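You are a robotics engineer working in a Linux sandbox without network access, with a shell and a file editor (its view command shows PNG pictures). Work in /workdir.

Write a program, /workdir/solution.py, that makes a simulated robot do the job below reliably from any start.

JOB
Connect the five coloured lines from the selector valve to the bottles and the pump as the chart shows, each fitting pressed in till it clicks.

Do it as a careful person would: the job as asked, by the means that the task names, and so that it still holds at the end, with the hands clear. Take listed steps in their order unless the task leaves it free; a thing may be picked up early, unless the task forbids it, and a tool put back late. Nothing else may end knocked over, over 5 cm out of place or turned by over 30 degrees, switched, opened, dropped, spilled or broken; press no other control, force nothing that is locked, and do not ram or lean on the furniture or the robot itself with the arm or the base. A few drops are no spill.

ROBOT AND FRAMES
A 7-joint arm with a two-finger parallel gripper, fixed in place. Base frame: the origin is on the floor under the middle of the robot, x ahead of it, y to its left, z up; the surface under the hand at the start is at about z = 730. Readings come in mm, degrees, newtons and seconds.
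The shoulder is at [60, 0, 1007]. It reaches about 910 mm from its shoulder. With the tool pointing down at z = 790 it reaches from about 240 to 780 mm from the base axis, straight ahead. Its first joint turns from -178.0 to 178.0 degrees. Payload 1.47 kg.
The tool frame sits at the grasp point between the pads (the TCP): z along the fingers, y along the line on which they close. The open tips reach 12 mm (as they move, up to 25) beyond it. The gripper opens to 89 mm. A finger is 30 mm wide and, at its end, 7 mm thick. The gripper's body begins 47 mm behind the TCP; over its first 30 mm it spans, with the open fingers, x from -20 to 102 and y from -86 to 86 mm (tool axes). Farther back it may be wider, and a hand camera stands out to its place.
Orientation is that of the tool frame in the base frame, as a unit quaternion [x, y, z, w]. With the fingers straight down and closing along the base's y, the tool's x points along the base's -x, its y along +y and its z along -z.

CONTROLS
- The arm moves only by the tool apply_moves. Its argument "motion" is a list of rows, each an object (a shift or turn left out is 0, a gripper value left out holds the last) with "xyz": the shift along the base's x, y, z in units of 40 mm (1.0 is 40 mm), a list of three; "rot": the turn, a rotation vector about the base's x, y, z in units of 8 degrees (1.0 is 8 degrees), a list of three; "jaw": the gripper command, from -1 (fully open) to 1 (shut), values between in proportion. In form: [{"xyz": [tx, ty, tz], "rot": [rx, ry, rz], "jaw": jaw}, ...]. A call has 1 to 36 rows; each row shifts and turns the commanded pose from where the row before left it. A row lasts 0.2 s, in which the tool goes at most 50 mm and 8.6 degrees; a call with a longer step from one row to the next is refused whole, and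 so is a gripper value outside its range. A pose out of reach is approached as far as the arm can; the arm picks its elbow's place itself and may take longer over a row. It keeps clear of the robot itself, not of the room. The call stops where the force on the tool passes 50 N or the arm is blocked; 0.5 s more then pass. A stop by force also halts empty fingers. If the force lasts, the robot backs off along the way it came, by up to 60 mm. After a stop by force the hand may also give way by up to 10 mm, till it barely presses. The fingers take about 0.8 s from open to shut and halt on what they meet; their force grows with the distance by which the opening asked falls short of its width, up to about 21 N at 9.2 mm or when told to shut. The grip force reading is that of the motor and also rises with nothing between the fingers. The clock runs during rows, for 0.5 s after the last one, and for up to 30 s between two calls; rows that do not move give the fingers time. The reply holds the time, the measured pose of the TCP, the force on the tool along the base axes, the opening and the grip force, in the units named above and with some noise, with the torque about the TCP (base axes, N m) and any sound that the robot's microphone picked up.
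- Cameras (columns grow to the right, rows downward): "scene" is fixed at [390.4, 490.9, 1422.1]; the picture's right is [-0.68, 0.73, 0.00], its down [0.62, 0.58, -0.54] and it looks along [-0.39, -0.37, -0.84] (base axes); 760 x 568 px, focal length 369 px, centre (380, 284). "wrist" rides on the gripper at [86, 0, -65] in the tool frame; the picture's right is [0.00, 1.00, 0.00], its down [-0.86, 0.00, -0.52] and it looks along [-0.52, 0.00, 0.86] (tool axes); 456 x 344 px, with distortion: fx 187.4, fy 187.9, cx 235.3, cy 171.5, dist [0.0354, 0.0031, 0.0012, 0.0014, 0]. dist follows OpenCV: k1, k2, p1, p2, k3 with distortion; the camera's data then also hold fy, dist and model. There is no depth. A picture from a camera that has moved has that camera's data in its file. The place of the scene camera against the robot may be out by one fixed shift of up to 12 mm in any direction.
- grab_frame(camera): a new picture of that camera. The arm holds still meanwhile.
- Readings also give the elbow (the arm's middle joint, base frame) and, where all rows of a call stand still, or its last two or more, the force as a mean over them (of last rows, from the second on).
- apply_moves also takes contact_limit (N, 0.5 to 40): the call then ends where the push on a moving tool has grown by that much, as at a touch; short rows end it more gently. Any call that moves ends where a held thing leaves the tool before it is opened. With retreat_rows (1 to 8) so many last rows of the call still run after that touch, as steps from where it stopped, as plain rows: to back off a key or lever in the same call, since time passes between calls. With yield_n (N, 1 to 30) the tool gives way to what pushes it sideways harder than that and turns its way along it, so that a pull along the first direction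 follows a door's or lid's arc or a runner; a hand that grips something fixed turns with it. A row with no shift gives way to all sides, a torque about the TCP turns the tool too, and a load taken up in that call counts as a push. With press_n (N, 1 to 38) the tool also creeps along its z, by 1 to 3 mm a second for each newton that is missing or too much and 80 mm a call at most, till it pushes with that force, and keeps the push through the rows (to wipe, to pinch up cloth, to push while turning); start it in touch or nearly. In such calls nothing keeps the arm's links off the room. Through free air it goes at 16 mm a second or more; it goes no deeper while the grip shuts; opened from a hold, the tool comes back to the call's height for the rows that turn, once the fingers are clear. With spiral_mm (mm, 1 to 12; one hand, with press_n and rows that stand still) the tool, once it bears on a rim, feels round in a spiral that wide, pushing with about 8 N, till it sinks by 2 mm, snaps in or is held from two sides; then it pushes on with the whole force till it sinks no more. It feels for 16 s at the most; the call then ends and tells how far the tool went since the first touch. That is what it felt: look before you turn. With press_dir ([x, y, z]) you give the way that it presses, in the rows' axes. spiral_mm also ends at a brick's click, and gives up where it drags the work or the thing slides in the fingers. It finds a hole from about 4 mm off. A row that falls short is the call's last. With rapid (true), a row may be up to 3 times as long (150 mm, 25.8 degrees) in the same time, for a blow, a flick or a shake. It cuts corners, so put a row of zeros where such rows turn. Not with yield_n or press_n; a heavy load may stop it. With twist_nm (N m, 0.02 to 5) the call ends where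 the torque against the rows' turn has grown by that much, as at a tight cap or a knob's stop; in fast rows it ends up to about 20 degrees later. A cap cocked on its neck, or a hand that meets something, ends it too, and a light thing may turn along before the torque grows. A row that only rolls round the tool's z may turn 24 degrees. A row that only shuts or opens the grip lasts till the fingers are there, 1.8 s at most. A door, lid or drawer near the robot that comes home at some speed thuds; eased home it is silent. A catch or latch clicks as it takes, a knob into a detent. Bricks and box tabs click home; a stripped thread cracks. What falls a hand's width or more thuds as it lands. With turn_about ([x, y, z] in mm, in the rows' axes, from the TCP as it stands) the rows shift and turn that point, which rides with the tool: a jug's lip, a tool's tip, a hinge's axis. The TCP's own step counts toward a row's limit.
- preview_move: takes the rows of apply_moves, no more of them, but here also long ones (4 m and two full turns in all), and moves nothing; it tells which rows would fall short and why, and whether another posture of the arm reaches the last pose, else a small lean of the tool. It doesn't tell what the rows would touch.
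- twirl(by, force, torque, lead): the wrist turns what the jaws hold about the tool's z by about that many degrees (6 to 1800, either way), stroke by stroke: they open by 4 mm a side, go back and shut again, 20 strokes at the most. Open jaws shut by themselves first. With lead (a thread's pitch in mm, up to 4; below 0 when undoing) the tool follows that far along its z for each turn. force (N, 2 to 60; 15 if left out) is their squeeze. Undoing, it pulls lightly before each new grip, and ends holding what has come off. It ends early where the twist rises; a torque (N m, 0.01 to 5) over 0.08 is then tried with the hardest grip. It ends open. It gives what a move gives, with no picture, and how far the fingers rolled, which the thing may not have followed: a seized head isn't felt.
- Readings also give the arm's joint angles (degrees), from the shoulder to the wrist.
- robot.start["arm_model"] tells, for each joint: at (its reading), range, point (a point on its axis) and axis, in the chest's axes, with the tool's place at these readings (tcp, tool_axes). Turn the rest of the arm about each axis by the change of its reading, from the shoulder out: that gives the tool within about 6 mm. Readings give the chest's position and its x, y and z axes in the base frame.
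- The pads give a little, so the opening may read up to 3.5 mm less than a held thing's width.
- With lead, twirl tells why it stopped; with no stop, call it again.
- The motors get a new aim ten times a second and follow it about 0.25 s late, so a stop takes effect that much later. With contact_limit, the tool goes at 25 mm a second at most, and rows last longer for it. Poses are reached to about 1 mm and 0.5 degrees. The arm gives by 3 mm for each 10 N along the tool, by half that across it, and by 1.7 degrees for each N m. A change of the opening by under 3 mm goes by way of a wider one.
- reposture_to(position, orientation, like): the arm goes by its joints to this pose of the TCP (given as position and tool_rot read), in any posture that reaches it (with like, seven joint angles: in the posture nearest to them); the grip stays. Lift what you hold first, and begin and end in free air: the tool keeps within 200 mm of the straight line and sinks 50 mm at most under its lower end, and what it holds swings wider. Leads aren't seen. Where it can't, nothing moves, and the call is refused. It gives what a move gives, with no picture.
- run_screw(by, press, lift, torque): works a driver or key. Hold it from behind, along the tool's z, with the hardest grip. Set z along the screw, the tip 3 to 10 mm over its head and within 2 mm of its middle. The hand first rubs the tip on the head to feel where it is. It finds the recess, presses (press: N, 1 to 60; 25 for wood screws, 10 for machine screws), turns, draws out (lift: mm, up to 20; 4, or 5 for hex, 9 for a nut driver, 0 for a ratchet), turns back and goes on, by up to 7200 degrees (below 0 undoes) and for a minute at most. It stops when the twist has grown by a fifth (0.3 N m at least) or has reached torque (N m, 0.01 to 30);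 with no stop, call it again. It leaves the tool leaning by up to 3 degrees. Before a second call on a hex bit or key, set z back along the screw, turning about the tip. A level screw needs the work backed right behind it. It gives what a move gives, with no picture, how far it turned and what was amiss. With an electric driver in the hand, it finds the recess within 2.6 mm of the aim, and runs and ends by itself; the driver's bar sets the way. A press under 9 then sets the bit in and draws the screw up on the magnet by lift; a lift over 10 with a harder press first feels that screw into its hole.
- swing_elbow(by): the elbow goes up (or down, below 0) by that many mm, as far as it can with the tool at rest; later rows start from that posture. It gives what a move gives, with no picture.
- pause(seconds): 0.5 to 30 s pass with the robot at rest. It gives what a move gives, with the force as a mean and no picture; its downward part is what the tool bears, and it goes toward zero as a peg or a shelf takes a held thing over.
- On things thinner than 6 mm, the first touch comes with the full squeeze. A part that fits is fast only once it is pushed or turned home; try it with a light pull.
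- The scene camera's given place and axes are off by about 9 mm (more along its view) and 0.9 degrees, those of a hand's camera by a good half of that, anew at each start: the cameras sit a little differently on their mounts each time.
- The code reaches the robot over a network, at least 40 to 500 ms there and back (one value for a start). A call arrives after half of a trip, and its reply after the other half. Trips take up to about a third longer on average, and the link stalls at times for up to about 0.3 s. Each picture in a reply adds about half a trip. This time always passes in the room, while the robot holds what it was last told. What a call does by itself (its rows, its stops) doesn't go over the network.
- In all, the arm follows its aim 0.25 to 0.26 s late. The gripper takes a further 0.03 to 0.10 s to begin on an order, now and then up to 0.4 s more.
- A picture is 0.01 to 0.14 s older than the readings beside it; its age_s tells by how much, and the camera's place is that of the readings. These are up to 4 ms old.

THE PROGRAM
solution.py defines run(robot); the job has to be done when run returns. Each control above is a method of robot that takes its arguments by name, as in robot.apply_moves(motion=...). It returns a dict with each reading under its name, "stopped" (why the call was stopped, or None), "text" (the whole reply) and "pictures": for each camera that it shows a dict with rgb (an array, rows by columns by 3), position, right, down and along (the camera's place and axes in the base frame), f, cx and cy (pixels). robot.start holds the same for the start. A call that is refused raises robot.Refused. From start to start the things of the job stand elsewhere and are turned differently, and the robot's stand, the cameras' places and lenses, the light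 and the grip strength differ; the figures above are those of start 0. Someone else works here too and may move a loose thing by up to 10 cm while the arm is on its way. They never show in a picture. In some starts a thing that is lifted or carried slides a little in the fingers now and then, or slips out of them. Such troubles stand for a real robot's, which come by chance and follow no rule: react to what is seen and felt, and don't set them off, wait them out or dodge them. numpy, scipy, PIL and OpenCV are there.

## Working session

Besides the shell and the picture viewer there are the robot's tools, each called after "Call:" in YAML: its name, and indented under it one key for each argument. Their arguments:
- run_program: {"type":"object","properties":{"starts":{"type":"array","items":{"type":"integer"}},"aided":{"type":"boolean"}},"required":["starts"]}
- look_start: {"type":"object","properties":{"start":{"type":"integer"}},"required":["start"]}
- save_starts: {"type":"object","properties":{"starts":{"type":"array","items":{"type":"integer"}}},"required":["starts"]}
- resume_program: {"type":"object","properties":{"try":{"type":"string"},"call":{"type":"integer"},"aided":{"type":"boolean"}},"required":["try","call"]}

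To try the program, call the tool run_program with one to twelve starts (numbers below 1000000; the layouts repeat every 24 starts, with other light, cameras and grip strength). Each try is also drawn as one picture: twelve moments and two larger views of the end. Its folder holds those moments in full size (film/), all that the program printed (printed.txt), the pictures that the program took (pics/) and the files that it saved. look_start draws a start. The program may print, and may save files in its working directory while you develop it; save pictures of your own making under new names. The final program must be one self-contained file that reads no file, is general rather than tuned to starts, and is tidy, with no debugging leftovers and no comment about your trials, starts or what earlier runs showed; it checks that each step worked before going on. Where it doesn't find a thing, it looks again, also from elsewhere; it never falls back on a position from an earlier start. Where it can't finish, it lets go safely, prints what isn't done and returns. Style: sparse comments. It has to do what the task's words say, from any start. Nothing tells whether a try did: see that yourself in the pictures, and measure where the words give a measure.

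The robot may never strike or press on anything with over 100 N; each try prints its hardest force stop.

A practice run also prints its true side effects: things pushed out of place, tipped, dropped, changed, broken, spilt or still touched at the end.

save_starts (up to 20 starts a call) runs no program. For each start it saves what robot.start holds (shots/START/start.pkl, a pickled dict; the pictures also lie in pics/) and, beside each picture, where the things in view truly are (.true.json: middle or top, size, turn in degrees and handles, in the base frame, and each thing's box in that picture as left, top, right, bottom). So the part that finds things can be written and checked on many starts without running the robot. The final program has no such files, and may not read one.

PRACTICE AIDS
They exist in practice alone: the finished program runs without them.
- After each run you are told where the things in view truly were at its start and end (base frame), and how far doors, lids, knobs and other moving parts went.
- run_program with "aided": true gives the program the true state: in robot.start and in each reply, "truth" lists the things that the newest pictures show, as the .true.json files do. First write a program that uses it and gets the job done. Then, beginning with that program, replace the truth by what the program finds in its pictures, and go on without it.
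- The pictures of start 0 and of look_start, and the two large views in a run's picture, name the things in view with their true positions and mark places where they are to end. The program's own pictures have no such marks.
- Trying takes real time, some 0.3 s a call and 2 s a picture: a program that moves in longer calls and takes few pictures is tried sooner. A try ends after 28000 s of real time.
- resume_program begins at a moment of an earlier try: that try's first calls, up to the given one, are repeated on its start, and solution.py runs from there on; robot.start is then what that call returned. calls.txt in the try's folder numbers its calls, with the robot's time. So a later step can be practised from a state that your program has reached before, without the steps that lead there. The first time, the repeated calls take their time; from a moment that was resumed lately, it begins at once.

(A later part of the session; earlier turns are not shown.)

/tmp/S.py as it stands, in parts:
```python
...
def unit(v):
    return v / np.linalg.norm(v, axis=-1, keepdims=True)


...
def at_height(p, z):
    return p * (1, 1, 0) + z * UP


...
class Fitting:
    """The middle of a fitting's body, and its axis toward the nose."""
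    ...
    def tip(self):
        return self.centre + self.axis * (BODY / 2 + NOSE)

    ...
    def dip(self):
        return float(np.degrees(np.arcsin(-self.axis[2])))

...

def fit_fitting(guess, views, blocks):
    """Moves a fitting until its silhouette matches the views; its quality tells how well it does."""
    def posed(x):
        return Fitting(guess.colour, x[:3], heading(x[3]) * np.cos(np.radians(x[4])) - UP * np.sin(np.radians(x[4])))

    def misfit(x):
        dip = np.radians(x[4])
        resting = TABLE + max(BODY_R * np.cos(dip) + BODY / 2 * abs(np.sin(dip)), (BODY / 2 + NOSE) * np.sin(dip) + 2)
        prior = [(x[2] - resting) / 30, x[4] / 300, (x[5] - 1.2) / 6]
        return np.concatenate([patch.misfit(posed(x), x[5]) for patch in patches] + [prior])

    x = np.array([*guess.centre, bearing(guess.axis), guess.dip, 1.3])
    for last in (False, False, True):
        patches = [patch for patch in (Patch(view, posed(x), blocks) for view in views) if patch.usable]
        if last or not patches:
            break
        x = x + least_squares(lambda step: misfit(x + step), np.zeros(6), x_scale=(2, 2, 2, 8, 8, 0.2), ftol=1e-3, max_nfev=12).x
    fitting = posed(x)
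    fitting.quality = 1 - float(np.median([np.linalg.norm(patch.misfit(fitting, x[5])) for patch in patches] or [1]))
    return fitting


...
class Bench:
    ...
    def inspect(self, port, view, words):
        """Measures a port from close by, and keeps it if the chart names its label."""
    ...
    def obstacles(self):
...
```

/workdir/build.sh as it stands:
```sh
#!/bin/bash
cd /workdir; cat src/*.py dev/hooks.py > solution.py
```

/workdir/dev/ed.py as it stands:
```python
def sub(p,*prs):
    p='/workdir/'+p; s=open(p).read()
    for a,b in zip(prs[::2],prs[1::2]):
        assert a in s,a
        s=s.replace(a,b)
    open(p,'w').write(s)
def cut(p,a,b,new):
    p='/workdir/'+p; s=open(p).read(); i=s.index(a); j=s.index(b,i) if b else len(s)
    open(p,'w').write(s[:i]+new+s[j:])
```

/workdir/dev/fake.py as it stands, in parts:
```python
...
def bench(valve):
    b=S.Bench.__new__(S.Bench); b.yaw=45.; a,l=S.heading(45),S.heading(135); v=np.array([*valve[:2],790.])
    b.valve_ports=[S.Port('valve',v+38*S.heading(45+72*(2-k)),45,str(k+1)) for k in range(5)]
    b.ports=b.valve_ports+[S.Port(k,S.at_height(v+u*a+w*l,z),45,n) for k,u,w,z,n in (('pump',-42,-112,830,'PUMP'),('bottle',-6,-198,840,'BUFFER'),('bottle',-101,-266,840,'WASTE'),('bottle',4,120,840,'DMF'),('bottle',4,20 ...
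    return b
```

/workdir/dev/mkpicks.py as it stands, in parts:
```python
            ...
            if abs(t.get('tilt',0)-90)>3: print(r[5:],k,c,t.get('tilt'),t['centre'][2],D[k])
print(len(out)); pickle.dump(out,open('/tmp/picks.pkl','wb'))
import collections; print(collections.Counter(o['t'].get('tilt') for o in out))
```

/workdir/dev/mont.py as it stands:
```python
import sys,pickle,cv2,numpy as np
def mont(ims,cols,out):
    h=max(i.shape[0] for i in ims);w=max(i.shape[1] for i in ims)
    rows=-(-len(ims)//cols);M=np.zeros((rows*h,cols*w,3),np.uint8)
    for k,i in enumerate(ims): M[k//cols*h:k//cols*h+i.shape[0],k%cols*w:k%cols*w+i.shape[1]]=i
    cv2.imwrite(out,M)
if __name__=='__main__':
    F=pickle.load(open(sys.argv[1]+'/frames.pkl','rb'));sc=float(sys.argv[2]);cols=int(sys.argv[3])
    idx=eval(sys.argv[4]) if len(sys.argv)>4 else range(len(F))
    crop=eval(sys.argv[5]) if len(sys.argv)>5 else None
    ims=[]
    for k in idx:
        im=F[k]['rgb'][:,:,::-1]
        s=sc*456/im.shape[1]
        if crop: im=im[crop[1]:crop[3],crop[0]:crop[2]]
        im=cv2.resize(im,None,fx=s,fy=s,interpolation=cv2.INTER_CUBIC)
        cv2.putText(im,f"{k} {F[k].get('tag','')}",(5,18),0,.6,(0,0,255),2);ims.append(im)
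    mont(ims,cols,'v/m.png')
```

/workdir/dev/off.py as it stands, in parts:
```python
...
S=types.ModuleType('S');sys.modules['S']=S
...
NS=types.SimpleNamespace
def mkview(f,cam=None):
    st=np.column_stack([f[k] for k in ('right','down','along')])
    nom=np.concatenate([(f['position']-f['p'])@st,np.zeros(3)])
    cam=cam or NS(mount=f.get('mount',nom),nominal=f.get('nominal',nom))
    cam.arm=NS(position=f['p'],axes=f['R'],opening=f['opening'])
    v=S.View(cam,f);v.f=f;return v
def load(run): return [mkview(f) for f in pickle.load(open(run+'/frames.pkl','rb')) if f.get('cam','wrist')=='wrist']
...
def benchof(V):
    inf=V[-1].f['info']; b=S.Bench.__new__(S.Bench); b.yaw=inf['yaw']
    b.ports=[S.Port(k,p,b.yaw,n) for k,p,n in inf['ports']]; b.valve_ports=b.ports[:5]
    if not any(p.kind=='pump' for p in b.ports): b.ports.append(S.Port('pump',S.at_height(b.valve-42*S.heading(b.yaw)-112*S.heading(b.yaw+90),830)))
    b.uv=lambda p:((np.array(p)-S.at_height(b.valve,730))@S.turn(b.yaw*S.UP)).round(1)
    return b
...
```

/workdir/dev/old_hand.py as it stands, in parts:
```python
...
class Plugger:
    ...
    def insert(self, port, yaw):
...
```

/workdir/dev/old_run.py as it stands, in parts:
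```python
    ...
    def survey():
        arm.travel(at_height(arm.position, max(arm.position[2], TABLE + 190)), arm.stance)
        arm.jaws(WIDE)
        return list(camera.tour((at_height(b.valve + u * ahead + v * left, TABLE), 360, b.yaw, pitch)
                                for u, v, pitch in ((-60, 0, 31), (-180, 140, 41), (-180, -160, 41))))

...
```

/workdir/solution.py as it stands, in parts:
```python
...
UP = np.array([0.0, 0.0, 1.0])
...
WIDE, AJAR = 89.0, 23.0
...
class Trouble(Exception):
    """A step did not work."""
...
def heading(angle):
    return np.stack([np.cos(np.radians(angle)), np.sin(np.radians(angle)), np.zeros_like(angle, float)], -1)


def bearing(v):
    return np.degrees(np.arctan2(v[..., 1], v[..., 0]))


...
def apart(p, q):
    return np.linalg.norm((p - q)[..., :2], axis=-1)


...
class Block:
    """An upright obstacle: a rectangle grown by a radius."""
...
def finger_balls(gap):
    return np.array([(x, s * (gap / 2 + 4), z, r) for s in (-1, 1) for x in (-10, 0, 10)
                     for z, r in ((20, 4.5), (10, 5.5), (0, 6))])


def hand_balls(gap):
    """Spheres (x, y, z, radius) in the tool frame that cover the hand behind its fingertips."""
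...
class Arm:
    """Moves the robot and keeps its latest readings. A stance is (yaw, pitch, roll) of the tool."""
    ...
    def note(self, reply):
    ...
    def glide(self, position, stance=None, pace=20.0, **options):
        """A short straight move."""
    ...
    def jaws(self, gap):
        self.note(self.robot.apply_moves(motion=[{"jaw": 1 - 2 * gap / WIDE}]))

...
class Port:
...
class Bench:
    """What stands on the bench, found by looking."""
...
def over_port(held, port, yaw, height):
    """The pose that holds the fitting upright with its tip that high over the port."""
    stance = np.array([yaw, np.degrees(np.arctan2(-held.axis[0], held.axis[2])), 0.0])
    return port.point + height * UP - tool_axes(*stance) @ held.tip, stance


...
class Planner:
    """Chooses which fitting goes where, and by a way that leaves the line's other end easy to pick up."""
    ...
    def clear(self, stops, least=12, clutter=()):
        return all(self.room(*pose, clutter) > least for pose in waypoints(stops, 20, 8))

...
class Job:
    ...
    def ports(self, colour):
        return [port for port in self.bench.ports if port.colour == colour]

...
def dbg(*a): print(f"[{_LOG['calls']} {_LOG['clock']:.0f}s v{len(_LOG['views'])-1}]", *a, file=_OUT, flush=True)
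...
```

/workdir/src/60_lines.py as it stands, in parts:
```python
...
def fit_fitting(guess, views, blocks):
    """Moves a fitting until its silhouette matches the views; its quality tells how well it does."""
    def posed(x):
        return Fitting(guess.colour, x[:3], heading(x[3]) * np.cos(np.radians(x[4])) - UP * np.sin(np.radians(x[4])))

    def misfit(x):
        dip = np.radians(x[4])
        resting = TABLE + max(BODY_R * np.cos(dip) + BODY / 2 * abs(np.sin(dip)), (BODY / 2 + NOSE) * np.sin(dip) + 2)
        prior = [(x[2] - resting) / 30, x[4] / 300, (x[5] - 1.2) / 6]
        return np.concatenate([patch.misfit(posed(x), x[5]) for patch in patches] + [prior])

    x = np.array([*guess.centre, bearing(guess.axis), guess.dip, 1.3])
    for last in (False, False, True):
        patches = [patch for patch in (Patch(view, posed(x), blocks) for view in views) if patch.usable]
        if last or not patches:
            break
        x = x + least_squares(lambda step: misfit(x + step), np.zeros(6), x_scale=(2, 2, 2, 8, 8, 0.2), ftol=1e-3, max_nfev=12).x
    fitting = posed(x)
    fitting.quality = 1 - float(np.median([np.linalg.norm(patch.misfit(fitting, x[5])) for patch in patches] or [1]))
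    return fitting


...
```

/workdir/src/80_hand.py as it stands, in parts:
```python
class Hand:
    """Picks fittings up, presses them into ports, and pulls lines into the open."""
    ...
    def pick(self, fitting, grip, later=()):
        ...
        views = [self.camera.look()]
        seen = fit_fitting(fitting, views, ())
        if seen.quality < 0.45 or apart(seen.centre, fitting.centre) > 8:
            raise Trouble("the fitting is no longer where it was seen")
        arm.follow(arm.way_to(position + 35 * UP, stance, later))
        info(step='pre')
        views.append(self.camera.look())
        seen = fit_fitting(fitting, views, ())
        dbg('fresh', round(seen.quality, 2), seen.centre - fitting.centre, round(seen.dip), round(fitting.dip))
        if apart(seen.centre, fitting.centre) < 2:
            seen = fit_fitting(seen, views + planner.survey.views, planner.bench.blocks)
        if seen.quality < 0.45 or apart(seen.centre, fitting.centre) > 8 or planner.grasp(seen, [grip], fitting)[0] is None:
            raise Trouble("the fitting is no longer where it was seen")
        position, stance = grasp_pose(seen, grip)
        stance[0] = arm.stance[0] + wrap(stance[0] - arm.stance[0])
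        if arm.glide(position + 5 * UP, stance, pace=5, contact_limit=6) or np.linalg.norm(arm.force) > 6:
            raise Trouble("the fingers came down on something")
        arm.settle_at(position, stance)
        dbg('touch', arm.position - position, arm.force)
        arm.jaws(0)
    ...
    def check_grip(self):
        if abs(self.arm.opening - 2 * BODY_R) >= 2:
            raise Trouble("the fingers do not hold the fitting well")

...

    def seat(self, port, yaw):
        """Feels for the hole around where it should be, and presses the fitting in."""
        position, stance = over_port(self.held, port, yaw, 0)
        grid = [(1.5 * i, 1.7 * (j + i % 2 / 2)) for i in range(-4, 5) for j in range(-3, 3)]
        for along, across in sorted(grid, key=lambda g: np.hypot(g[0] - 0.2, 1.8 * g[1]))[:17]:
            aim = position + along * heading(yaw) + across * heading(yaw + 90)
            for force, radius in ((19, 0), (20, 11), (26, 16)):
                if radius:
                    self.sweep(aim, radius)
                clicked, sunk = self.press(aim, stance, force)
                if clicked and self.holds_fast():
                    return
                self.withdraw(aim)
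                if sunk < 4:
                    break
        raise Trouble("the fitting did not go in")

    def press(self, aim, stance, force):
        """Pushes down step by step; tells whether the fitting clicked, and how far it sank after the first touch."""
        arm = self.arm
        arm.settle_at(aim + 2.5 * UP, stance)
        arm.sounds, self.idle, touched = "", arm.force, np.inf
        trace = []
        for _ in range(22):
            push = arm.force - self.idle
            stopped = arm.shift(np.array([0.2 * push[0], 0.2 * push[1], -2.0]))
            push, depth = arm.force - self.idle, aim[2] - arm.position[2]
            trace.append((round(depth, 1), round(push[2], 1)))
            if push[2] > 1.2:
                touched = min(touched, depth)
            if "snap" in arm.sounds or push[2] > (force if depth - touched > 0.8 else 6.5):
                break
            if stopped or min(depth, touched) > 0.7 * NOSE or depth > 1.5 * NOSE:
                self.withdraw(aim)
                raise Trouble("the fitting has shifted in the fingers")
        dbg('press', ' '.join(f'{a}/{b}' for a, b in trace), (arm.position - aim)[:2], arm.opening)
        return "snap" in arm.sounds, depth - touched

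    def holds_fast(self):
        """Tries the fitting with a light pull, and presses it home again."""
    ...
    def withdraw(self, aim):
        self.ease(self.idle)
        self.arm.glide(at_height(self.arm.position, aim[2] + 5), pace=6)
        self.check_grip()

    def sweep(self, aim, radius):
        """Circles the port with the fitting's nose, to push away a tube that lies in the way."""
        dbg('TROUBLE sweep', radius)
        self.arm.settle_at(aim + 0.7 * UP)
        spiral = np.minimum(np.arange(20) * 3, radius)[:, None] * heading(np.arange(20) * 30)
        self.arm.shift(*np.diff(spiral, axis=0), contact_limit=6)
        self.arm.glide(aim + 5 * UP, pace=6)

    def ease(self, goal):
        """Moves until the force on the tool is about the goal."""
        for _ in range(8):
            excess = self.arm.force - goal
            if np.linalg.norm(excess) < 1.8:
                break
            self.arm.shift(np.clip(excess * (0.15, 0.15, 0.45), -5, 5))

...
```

```bash
cd /workdir && cat > dev/dip.py <<'E'
from off import *
import inspect,multiprocessing as mp
P=pickle.load(open('/tmp/picks.pkl','rb'))
src=inspect.getsource(S.fit_fitting)
def variant(a,b,name):
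    assert a in src; exec(src.replace(a,b).replace('def fit_fitting','def '+name),S.__dict__); return getattr(S,name)
fs=[S.fit_fitting,variant('x[4] / 300','x[4] / 10','f1')]
def one(o):
    V=[mkview(f) for f in o['views']]; b=benchof([NS(f=o['last'])]); bl=b.obstacles()
    t=o['t']; c=np.array(t['centre']); ax=-S.unit(S.at_height(o['views'][1]['R'][:,0],0))
    g=S.Fitting(o['c'],c+(0.5,0.5,0.5),ax); row=[]
    for f in fs:
        for vs in (V,V[2:]):
            e=f(g,vs,bl); d=e.centre+e.axis-c
            row+= [d@ax,d@np.cross(S.UP,ax),e.centre[2]-730,e.tip[2]-730,e.dip,e.quality]
    return row
P=[o for o in P if o['run'][5:8] in('018','019')]
with mp.Pool(6) as p: R=np.array(p.map(one,P))
pickle.dump((R,[o['c'] for o in P]),open('/tmp/dip.pkl','wb'))
for c in S.COLOURS:
    m=np.array([o['c']==c for o in P]); print(c,m.sum())
    for j in range(0,R.shape[1],6): print('   ',R[m,j:j+6].mean(0),R[m,j:j+6].std(0))
    print('    dq all',np.percentile(R[m,5]-R[m,17],[0,50,90,100]),'dq far',np.percentile(R[m,11]-R[m,23],[0,50,90,100]))
E
nproc; OMP_NUM_THREADS=1 timeout 570 python3 dev/dip.py
```

```text
2
red 36
    [0.29 0.25 6.01 5.63 1.01 0.87] [0.35 0.43 0.4  0.39 0.76 0.02]
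    [0.19 0.16 6.32 6.03 0.81 0.87] [0.33 0.48 0.4  1.18 2.62 0.02]
    [0.29 0.24 6.   5.98 0.05 0.87] [0.35 0.43 0.41 0.41 0.03 0.02]
    [ 0.27  0.2   6.14  6.14 -0.    0.87] [0.35 0.47 0.39 0.4  0.05 0.02]
    dq all [-0.   -0.    0.    0.01] dq far [-0.01  0.    0.01  0.01]
yellow 36
    [-0.14  0.07  6.29  5.19  3.01  0.86] [0.41 0.29 0.32 0.64 1.82 0.02]
    [-0.29 -0.    6.48  5.86  1.69  0.85] [0.44 0.33 0.53 1.78 3.98 0.03]
    [-0.08  0.06  6.16  6.12  0.11  0.85] [0.42 0.29 0.34 0.34 0.06 0.02]
    [-0.24 -0.01  6.27  6.25  0.03  0.84] [0.46 0.33 0.52 0.52 0.05 0.02]
    dq all [-0.    0.    0.02  0.03] dq far [-0.01  0.    0.01  0.03]
green 36
    [-0.55  0.22  6.29  5.17  3.05  0.84] [0.43 0.37 0.36 0.76 2.12 0.02]
    [-0.71  0.16  6.43  5.69  2.02  0.84] [0.47 0.46 0.36 0.78 1.99 0.01]
    [-0.49  0.21  6.15  6.11  0.11  0.84] [0.44 0.37 0.4  0.39 0.06 0.02]
    [-0.69  0.14  6.39  6.37  0.04  0.84] [0.48 0.45 0.41 0.41 0.04 0.01]
    dq all [-0.    0.    0.01  0.02] dq far [-0.    0.    0.01  0.03]
blue 36
    [-0.71  0.22  6.37  5.36  2.74  0.86] [0.34 0.44 0.4  0.79 1.93 0.02]
    [-0.93  0.19  6.48  6.2   0.75  0.86] [0.37 0.5  0.45 1.35 3.07 0.02]
    [-0.61  0.22  6.17  6.14  0.09  0.85] [0.33 0.44 0.47 0.48 0.05 0.02]
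    [-0.89  0.18  6.27  6.27  0.01  0.86] [0.37 0.49 0.41 0.42 0.05 0.02]
    dq all [-0.01  0.    0.01  0.01] dq far [-0.    0.    0.01  0.01]
white 36
    [0.48 0.34 6.91 5.66 3.43 0.72] [0.54 0.42 0.35 0.83 1.97 0.04]
    [0.47 0.3  7.27 6.25 2.79 0.73] [0.58 0.44 0.33 1.59 4.23 0.04]
    [0.51 0.35 6.91 6.83 0.2  0.71] [0.52 0.43 0.35 0.35 0.07 0.04]
    [0.54 0.3  7.15 7.14 0.04 0.73] [0.59 0.44 0.32 0.33 0.12 0.05]
    dq all [-0.01 -0.    0.01  0.02] dq far [-0.01  0.    0.02  0.04]
```

```bash
cd /workdir && python3 - <<'E'
import sys; sys.path.insert(0,'dev')
from ed import *
sub('src/60_lines.py','x[4] / 300,','x[4] / leeway,',
'''    for last in (False, False, True):
''','''    leeway = 300
    for last in (False, False, True):
''',
'''ftol=1e-3, max_nfev=12).x
''','''ftol=1e-3, max_nfev=12).x
        # A fitting that looks nearly level lies on one of its flats.
        leeway = 10 if abs(x[4]) < 11 else 300
''')
sub('src/80_hand.py','seen = fit_fitting(seen, views + planner.survey.views, planner.bench.blocks)','seen = fit_fitting(fitting, views + planner.survey.views, planner.bench.blocks)',
'''        dbg('fresh', round(seen.quality, 2), seen.centre - fitting.centre, round(seen.dip), round(fitting.dip))
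        if apart(seen.centre, fitting.centre) < 2:
''','''        dbg('close', round(seen.quality, 2), seen.centre - fitting.centre, round(seen.dip))
        if apart(seen.centre, fitting.centre) < 3:
''','''        if seen.quality < 0.45 or apart(seen.centre, fitting.centre) > 8 or planner''','''        dbg('fresh', round(seen.quality, 2), seen.centre - fitting.centre, round(seen.dip), round(fitting.dip))
        if seen.quality < 0.45 or apart(seen.centre, fitting.centre) > 8 or planner''')
cut('src/80_hand.py','    def seat(self','    def press(self','''    def seat(self, port, yaw):
        """Feels for the hole around where it should be, and presses the fitting in."""
        position, stance = over_port(self.held, port, yaw, 0)
        grid = [(1.5 * i - 0.6, 1.7 * (j + i % 2 / 2)) for i in range(-4, 5) for j in range(-3, 3)]
        for along, across in sorted(grid, key=lambda g: np.hypot(g[0] + 0.4, 1.8 * g[1]))[:17]:
            aim = position + along * heading(yaw) + across * heading(yaw + 90)
            for force, side in ((15, None), (16, 0), (17, 70), (17, -70), (26, 0)):
                if side is not None:
                    self.shed_tube(aim, heading(yaw + side))
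                clicked, sunk = self.press(aim, stance, force)
                if clicked and self.holds_fast():
                    return
                self.withdraw(aim)
                if sunk < 4:
                    break
        raise Trouble("the fitting did not go in")

''')
cut('src/80_hand.py','    def sweep(self','    def ease(self','''    def shed_tube(self, aim, side):
        """Lifts the line and comes back from one side, so that a tube lying under the fitting is left behind."""
        arm, high = self.arm, aim + 70 * UP
        loops = ([high, high + reach * side, aim + reach * side + height * UP, aim + height * UP]
                 for reach in (35, 20) for height in range(3, 30, 5))
        loop = next((loop for loop in loops if self.planner.clear([(point, arm.stance) for point in loop], 2)), [high])
        dbg('TROUBLE shed', loop[-2:] - aim)
        if any(arm.glide(point, pace=5, contact_limit=6) for point in loop):
            arm.glide(at_height(arm.position, high[2]), pace=5, contact_limit=6)
        arm.glide(at_height(aim, arm.position[2]), pace=5, contact_limit=6)
        arm.glide(aim + 3 * UP, pace=5, contact_limit=6)
        self.check_grip()

''')
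E
sed -n 392,436p runs/030_start34/calls.txt | cut -c1-150
cat > dev/t_shed.py <<'E'
from off import *
r,k=sys.argv[1],int(sys.argv[2]); F=pickle.load(open(r+'/frames.pkl','rb')); f=F[k]; s=int(r.split('start')[-1])
st=pickle.load(open(f'shots/{s%24}/start.pkl','rb')); st={a:st[a] for a in ('arm_model','chest position','tool_rot')}
D=dict(info=f['info'],st=st,plugged=[int(a) for a in sys.argv[4].split(',')],port=int(sys.argv[3]))
os.system('./build.sh')
open('solution.py','a').write(f'''
_D=_pickle.loads({pickle.dumps(D)!r})
def _run(robot):
    import types
    real=robot.start; robot.start=dict(real,**_D['st']); arm=Arm(robot); arm.note(real)
    z=arm.axes[:,2]; arm.stance=np.array([bearing(z),90+np.degrees(np.arcsin(z[2])),0.])
    b=Bench.__new__(Bench); b.yaw=_D['info']['yaw']; b.ports=[Port(k,p,b.yaw,n) for k,p,n in _D['info']['ports']]; b.valve_ports=b.ports[:5]
    arm.blocks=b.obstacles()+[Block(b.ports[i].point,b.ports[i].point[2]+30,6.5) for i in _D['plugged']]
    pl=Planner.__new__(Planner); pl.arm=arm; pl.balls=np.vstack([finger_balls(AJAR), hand_balls(AJAR)])
    h=Hand(arm,None,pl); h.held=Fitting('white',*_D['info']['held'])
    g=Arm.glide
    def gl(s,*a,**k):
        r=g(s,*a,**k)
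        if 'contact_limit' in k: robot.grab_frame(camera='wrist')
        return r
    Arm.glide=gl
    h.seat(b.ports[_D['port']],arm.stance[0]); arm.jaws(AJAR); arm.glide(arm.position - 60 * arm.axes[:, 2], pace=10,contact_limit=10)
''')
E
python3 dev/t_shed.py runs/030_start34 40 2 3
```

```text
392 593.6 s apply_moves
393 595.6 s apply_moves
394 596.9 s pause
395 597.2 s grab_frame
396 598.7 s reposture_to
397 599.9 s reposture_to
398 601.0 s reposture_to
399 602.2 s reposture_to
400 603.5 s reposture_to
401 605.5 s reposture_to
402 607.5 s reposture_to
403 609.0 s reposture_to
404 610.5 s reposture_to
405 611.9 s reposture_to
406 613.5 s reposture_to
407 615.0 s reposture_to
408 616.2 s pause
409 616.5 s grab_frame
410 619.6 s apply_moves
411 621.2 s apply_moves
412 622.8 s apply_moves
413 624.4 s apply_moves
414 626.0 s apply_moves
415 627.5 s apply_moves
416 629.1 s apply_moves
417 630.7 s apply_moves
418 632.3 s apply_moves
419 633.8 s apply_moves
420 635.4 s apply_moves
421 637.0 s apply_moves
422 638.6 s apply_moves
423 640.2 s apply_moves
424 641.8 s apply_moves
425 643.4 s apply_moves
426 644.9 s apply_moves
427 646.5 s apply_moves
428 648.1 s apply_moves
429 649.7 s apply_moves
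430 651.2 s apply_moves
431 652.8 s apply_moves
432 654.4 s apply_moves
433 656.0 s apply_moves
434 657.5 s apply_moves
435 659.5 s apply_moves
436 661.1 s apply_moves
```

Call:
resume_program:
  try: "030_start34"
  call: 410

```text
start 34: the program ran to its end; ended at 679 s after 36 calls; force stops 0; side effects: none; picture: runs/031_start34/film.png
truly, at the start (base frame, mm): red line middle [298.0, 352.0, 732.0]; red fitting middle [159.0, 495.0, 736.0], turned 44.0 degrees; red fitting middle [437.0, 208.0, 736.0], turned 44.0 degrees; white line middle [246.0, 433.0, 732.0]; white fitting middle [112.0, 581.0, 736.0], turned 42.0 degrees; white fitting middle [380.0, 284.0, 736.0], turned 42.0 degrees; yellow line middle [279.0, 462.0, 732.0]; yellow fitting middle [137.0, 604.0, 736.0], turned 45.0 degrees; yellow fitting middle [420.0, 321.0, 736.0], turned 45.0 degrees; blue line middle [313.0, 480.0, 732.0]; blue fitting middle [172.0, 622.0, 736.0], turned 45.0 degrees; blue fitting middle [455.0, 339.0, 736.0], turned 45.0 degrees; green line middle [350.0, 520.0, 732.0]; green fitting middle [212.0, 665.0, 736.0], turned 44.0 degrees; green fitting middle [488.0, 375.0, 736.0], turned 44.0 degrees
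truly, at the end (base frame, mm): red line middle [298.0, 351.0, 732.0]; red fitting middle [159.0, 495.0, 736.0], turned 42.0 degrees; red fitting middle [437.0, 208.0, 736.0], turned 44.0 degrees; white line middle [427.0, 527.0, 830.0]; white fitting middle [464.0, 453.0, 840.0], turned 33.0 degrees; white fitting middle [376.0, 556.0, 800.0], turned 144.0 degrees; yellow line middle [482.0, 423.0, 829.0]; yellow fitting middle [448.0, 545.0, 800.0], turned 2.0 degrees; yellow fitting middle [530.0, 304.0, 851.0], turned -83.0 degrees; blue line middle [314.0, 475.0, 733.0]; blue fitting middle [175.0, 618.0, 736.0], turned 45.0 degrees; blue fitting middle [458.0, 335.0, 736.0], turned 47.0 degrees; green line middle [350.0, 520.0, 732.0]; green fitting middle [212.0, 665.0, 736.0], turned 44.0 degrees; green fitting middle [488.0, 375.0, 736.0], turned 44.0 degrees; manifold cover middle [152.0, 866.0, 739.0], turned -45.0 degrees
```

```bash
cd /workdir && python3 - <<'E'
import sys; sys.path.insert(0,'dev')
from ed import *
sub('dev/t_shed.py',"D=dict(info=f['info'],st=st,plugged=[int(a) for a in sys.argv[4].split(',')],port=int(sys.argv[3]))","N=[p[2] for p in f['info']['ports']]; D=dict(info=f['info'],st=st,plugged=[N.index(a) for a in sys.argv[4].split(',')],port=N.index(sys.argv[3]))")
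E
python3 dev/t_shed.py runs/030_start34 40 3 4,pump
```

```text
(no output)
```

Call:
resume_program:
  try: "030_start34"
  call: 410

```text
start 34: the program ran to its end; ended at 732 s after 70 calls; force stops 0; side effects: none; picture: runs/032_start34/film.png
truly, at the start (base frame, mm): red line middle [298.0, 352.0, 732.0]; red fitting middle [159.0, 495.0, 736.0], turned 44.0 degrees; red fitting middle [437.0, 208.0, 736.0], turned 44.0 degrees; white line middle [246.0, 433.0, 732.0]; white fitting middle [112.0, 581.0, 736.0], turned 42.0 degrees; white fitting middle [380.0, 284.0, 736.0], turned 42.0 degrees; yellow line middle [279.0, 462.0, 732.0]; yellow fitting middle [137.0, 604.0, 736.0], turned 45.0 degrees; yellow fitting middle [420.0, 321.0, 736.0], turned 45.0 degrees; blue line middle [313.0, 480.0, 732.0]; blue fitting middle [172.0, 622.0, 736.0], turned 45.0 degrees; blue fitting middle [455.0, 339.0, 736.0], turned 45.0 degrees; green line middle [350.0, 520.0, 732.0]; green fitting middle [212.0, 665.0, 736.0], turned 44.0 degrees; green fitting middle [488.0, 375.0, 736.0], turned 44.0 degrees
truly, at the end (base frame, mm): red line middle [298.0, 351.0, 732.0]; red fitting middle [159.0, 495.0, 736.0], turned 42.0 degrees; red fitting middle [437.0, 208.0, 736.0], turned 44.0 degrees; white line middle [464.0, 543.0, 830.0]; white fitting middle [464.0, 453.0, 840.0], turned 33.0 degrees; white fitting middle [441.0, 589.0, 800.0], turned 143.0 degrees; yellow line middle [482.0, 423.0, 829.0]; yellow fitting middle [448.0, 545.0, 800.0], turned 2.0 degrees; yellow fitting middle [530.0, 304.0, 851.0], turned -83.0 degrees; blue line middle [314.0, 475.0, 733.0]; blue fitting middle [175.0, 618.0, 736.0],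 turned 45.0 degrees; blue fitting middle [458.0, 335.0, 736.0], turned 47.0 degrees; green line middle [350.0, 520.0, 732.0]; green fitting middle [212.0, 665.0, 736.0], turned 44.0 degrees; green fitting middle [488.0, 375.0, 736.0], turned 44.0 degrees; line chart middle [646.0, 789.0, 863.0], turned -52.0 degrees
```

```bash
cd /workdir && cat runs/032_start34/dbg.txt runs/032_start34/printed.txt; ls runs/032_start34/pics | head -50
```

```text
[17 646s v-1] press -0.6/0.4 1.2/0.5 2.6/2.4 3.8/4.1 4.6/5.0 5.4/6.7 6.1/7.0 6.4/9.0 7.0/10.7 8.6/12.1 8.8/12.7 9.3/14.8 9.9/16.2 [-0.6  -0.83] 12.4
[18 648s v-1] heard snap
[24 658s v-1] heard pop
[24 658s v-1] TROUBLE shed [[29.99 18.05  3.  ]
 [ 0.    0.    3.  ]]
[49 698s v-1] heard snap
[49 698s v-1] press -0.4/-0.3 1.6/0.8 3.2/2.4 3.6/3.4 4.9/4.9 5.2/5.7 6.0/7.7 6.6/9.0 9.8/7.7 [-0.7  -0.43] 12.4
[53 704s v-1] pull [ 0.82  1.3  -3.04] 0.2
[60 716s v-1] home [-0.41 -0.72 10.72] -1.5
[70 732s v-1] real time 107 cpu 1 MB 98
486_wrist.json
486_wrist.png
488_wrist.json
488_wrist.png
490_wrist.json
490_wrist.png
492_wrist.json
492_wrist.png
494_wrist.json
494_wrist.png
496_wrist.json
496_wrist.png
532_wrist.json
532_wrist.png
```

```bash
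cd /workdir && python3 - <<'E'
import pickle,cv2,glob,sys
sys.path.insert(0,'dev')
from mont import mont
L=pickle.load(open('runs/032_start34/log.pkl','rb'))['notes']
for n in L[14:34]: print(n[:6])
mont([cv2.resize(cv2.imread(f)[60:280,100:400],None,fx=2,fy=2,interpolation=cv2.INTER_CUBIC) for f in sorted(glob.glob('runs/032_start34/pics/*.png'))[1:]],3,'v/m.png')
E
```

```text
(15, 'apply_moves', 643.4, [421.0, 576.6, 816.2], [-0.14, 0.86, 12.4], 12.4)
(16, 'apply_moves', 644.9, [420.9, 576.6, 815.7], [-0.73, 0.6, 14.41], 12.4)
(17, 'apply_moves', 646.5, [420.7, 576.7, 815.1], [-0.6, -0.97, 15.88], 12.4)
(18, 'apply_moves', 648.1, [420.8, 576.8, 815.3], [1.13, 1.61, 10.1], 12.4)
(19, 'apply_moves', 649.7, [420.8, 576.8, 815.4], [2.26, 3.16, 5.34], 12.4)
(20, 'apply_moves', 651.2, [420.9, 576.9, 815.6], [2.3, 3.03, 1.71], 12.4)
(21, 'apply_moves', 652.8, [420.8, 576.7, 815.6], [2.31, 3.16, 0.49], 12.4)
(22, 'apply_moves', 654.4, [420.8, 576.8, 815.6], [1.45, 2.16, 1.45], 12.4)
(23, 'apply_moves', 656.0, [420.9, 576.9, 815.7], [0.32, 0.84, 0.77], 12.4)
(24, 'apply_moves', 658.0, [421.7, 576.7, 830.5], [-0.32, 0.59, 0.07], 12.4)
(25, 'apply_moves', 662.0, [420.0, 577.5, 894.4], [0.1, 0.09, 0.02], 12.4)
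(27, 'apply_moves', 665.4, [452.4, 597.0, 895.9], [0.0, 0.18, -0.08], 12.4)
(29, 'apply_moves', 669.9, [450.8, 595.2, 828.6], [-0.13, 0.0, 0.01], 12.4)
(31, 'apply_moves', 673.1, [421.6, 577.6, 828.2], [-0.13, 0.1, 0.22], 12.4)
(33, 'apply_moves', 675.1, [421.6, 577.6, 828.2], [-0.05, 0.21, -0.06], 12.4)
(35, 'apply_moves', 677.1, [420.1, 577.8, 828.2], [0.08, 0.29, 0.23], 12.4)
(37, 'apply_moves', 679.1, [421.4, 576.7, 827.3], [0.0, -0.18, -0.11], 12.4)
(38, 'apply_moves', 680.6, [422.1, 577.3, 827.2], [0.09, -0.08, -0.05], 12.4)
(39, 'apply_moves', 682.2, [421.3, 578.3, 827.3], [-0.26, 0.16, 0.03], 12.4)
(40, 'apply_moves', 683.8, [420.6, 577.6, 827.2], [0.04, -0.32, 0.1], 12.4)
```

View /workdir/v/m.png

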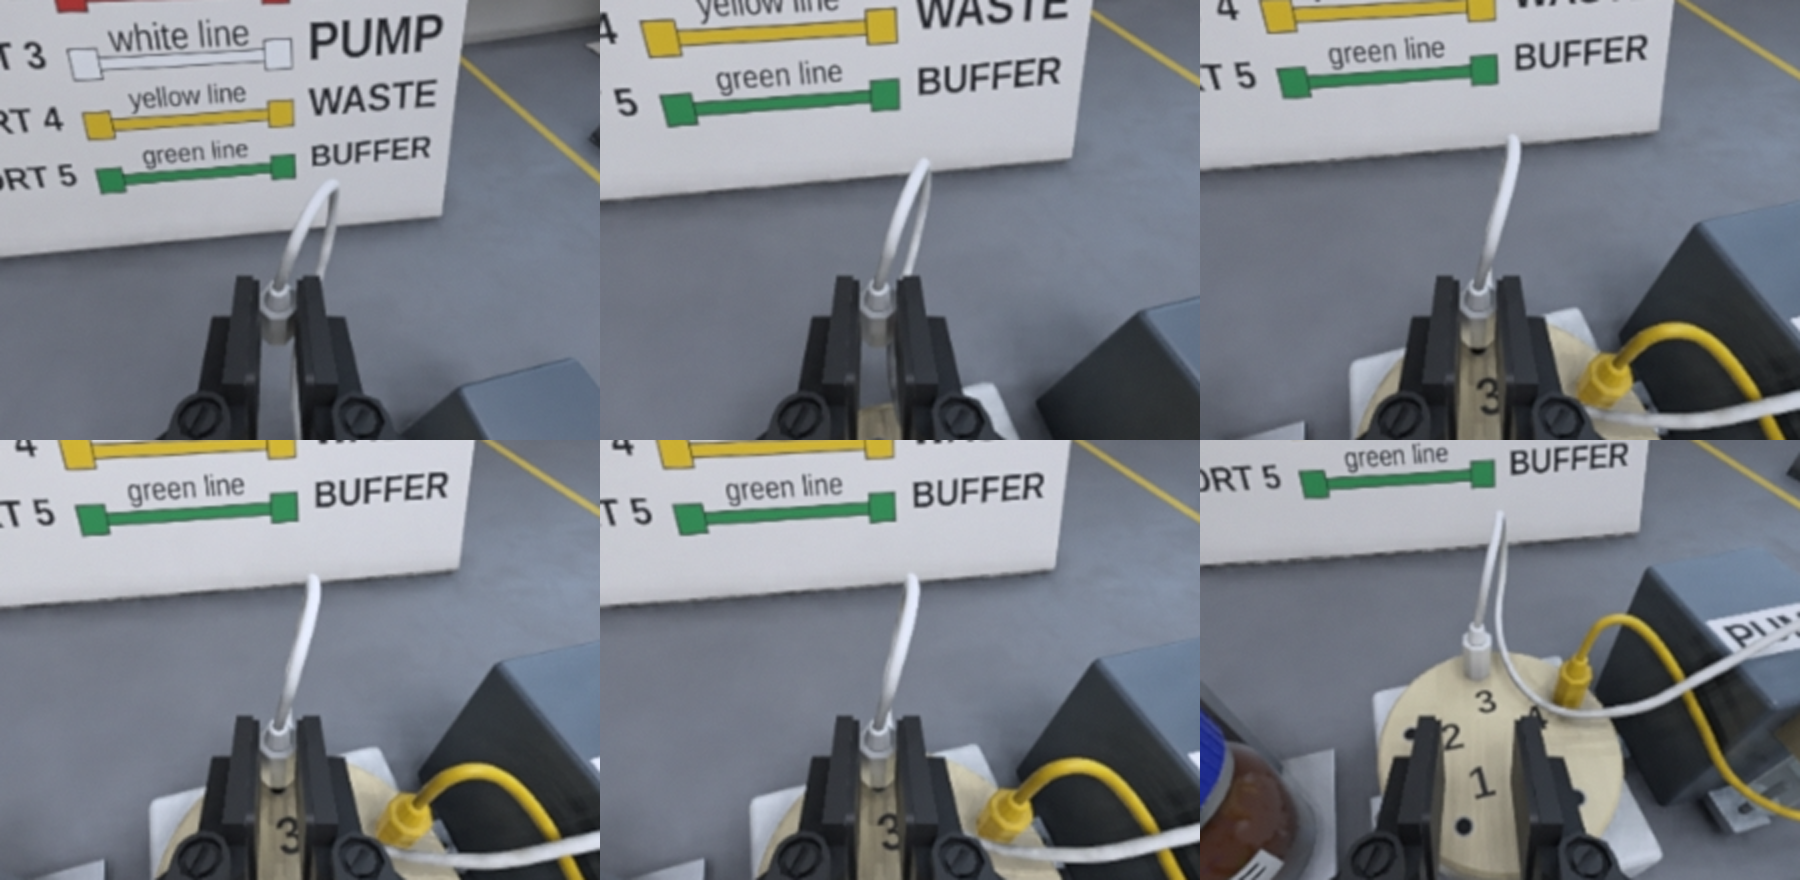

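```bash
cd /workdir && python3 - <<'E'
import glob,re,pickle,os,numpy as np
for f in sorted(sum([glob.glob(f'runs/{g}*/dbg.txt') for g in '018 019 022 029 030'.split()],[])):
    if not os.path.exists(f[:-7]+'log.pkl'): continue
    N={n[0]:n for n in pickle.load(open(f[:-7]+'log.pkl','rb'))['notes']}
    L=open(f).read().splitlines()
    for i,l in enumerate(L):
        m=re.search(r'MOVE (\w+) (\w+)',l)
        if m: mv=m.groups()
        if '] press' in l:
            t=np.array([[float(x) for x in p.split('/')] for p in re.findall(r'-?[\d.]+/-?[\d.]+',l)])
            if t[:,1].max()>13.5:
                c=int(l[1:].split()[0]); print(f[5:-8],*mv,'snap' in L[i-1],' '.join(f'{t[j,0]}/{t[j,1]}/{np.hypot(*N[c+1+j][4][:2]):.1f}' for j in range(-5,0)))
E
```

```text
018_start42 white pump True 6.5/10.4/3.6 6.9/11.6/0.7 7.4/14.3/1.4 8.7/15.8/0.8 10.8/16.0/0.9
018_start55 white pump True 5.5/9.6/2.2 6.2/12.1/0.4 6.7/14.5/1.6 8.3/15.7/2.5 10.1/15.8/4.2
019_start40 yellow bottle True 4.9/6.8/2.0 5.6/9.5/2.1 6.7/13.2/2.1 8.0/15.8/3.0 10.0/15.2/2.6
022_start100 white pump True 6.6/12.3/2.8 7.0/14.2/1.9 7.2/15.1/0.9 8.9/17.7/1.4 10.5/18.3/1.9
022_start110 blue bottle True 4.7/10.9/0.7 5.0/13.3/2.7 5.4/14.7/3.1 6.0/16.6/2.4 8.6/16.7/0.8
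029_start3047 green bottle True 5.4/9.8/1.1 6.3/11.5/2.0 6.4/14.2/1.8 8.9/14.4/3.5 9.9/15.2/0.7
029_start3116 white pump False 6.8/10.9/2.2 7.3/12.7/2.3 7.8/15.9/3.5 8.3/17.6/4.2 9.6/20.0/3.6
029_start3116 white pump True 6.9/10.4/2.1 7.3/12.4/1.9 7.7/15.7/3.5 10.0/17.2/2.8 11.0/15.8/1.2
029_start99 white 3 True 6.5/8.6/1.3 7.5/10.8/1.9 9.9/9.9/1.6 10.1/12.0/0.6 10.3/13.9/1.4
030_start106 yellow bottle True 4.9/8.0/2.9 5.3/9.6/2.8 6.0/12.0/3.3 7.8/14.0/4.0 9.6/13.4/1.9
030_start106 white pump True 5.4/7.6/2.0 5.8/9.1/0.9 6.3/11.2/2.6 7.0/13.6/1.3 9.3/11.5/0.7
030_start106 green bottle True 3.7/7.0/3.5 4.6/9.6/2.6 5.0/12.1/3.0 5.5/13.6/3.7 8.3/12.8/1.8
030_start34 yellow bottle True 4.3/8.0/3.4 5.2/10.6/3.1 5.7/12.5/3.1 6.0/13.5/2.2 8.7/13.6/1.8
030_start34 white 3 False 8.6/11.1/0.4 8.8/13.2/0.7 9.2/15.4/1.8 9.6/17.4/2.9 9.8/19.1/2.3
030_start34 white 3 True 8.7/14.3/2.1 8.8/15.8/2.4 9.2/17.5/1.4 9.8/19.4/2.3 10.8/20.0/0.6
030_start4001 white pump True 3.7/10.5/1.7 4.4/12.8/1.2 4.8/13.7/0.5 6.8/16.6/2.1 8.1/16.9/2.7
```

```bash
cd /workdir && python3 - <<'E'
import sys; sys.path.insert(0,'dev')
from ed import *
sub('src/80_hand.py','''            for force, side in ((15, None), (16, 0), (17, 70), (17, -70), (26, 0)):
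''','''            for force, side in ((light, None), (light, 0), (light + 1, 70), (light + 2, -70), (26, 0)):
''','''        grid = [(1.5 * i - 0.6''','''        # Slack tube may lie on the valve, and a hard push would latch the fitting on top of it.
        light = 13 if port.kind == "valve" else 20
        grid = [(1.5 * i - 0.6''')
E
./build.sh
```

```text
(no output)
```

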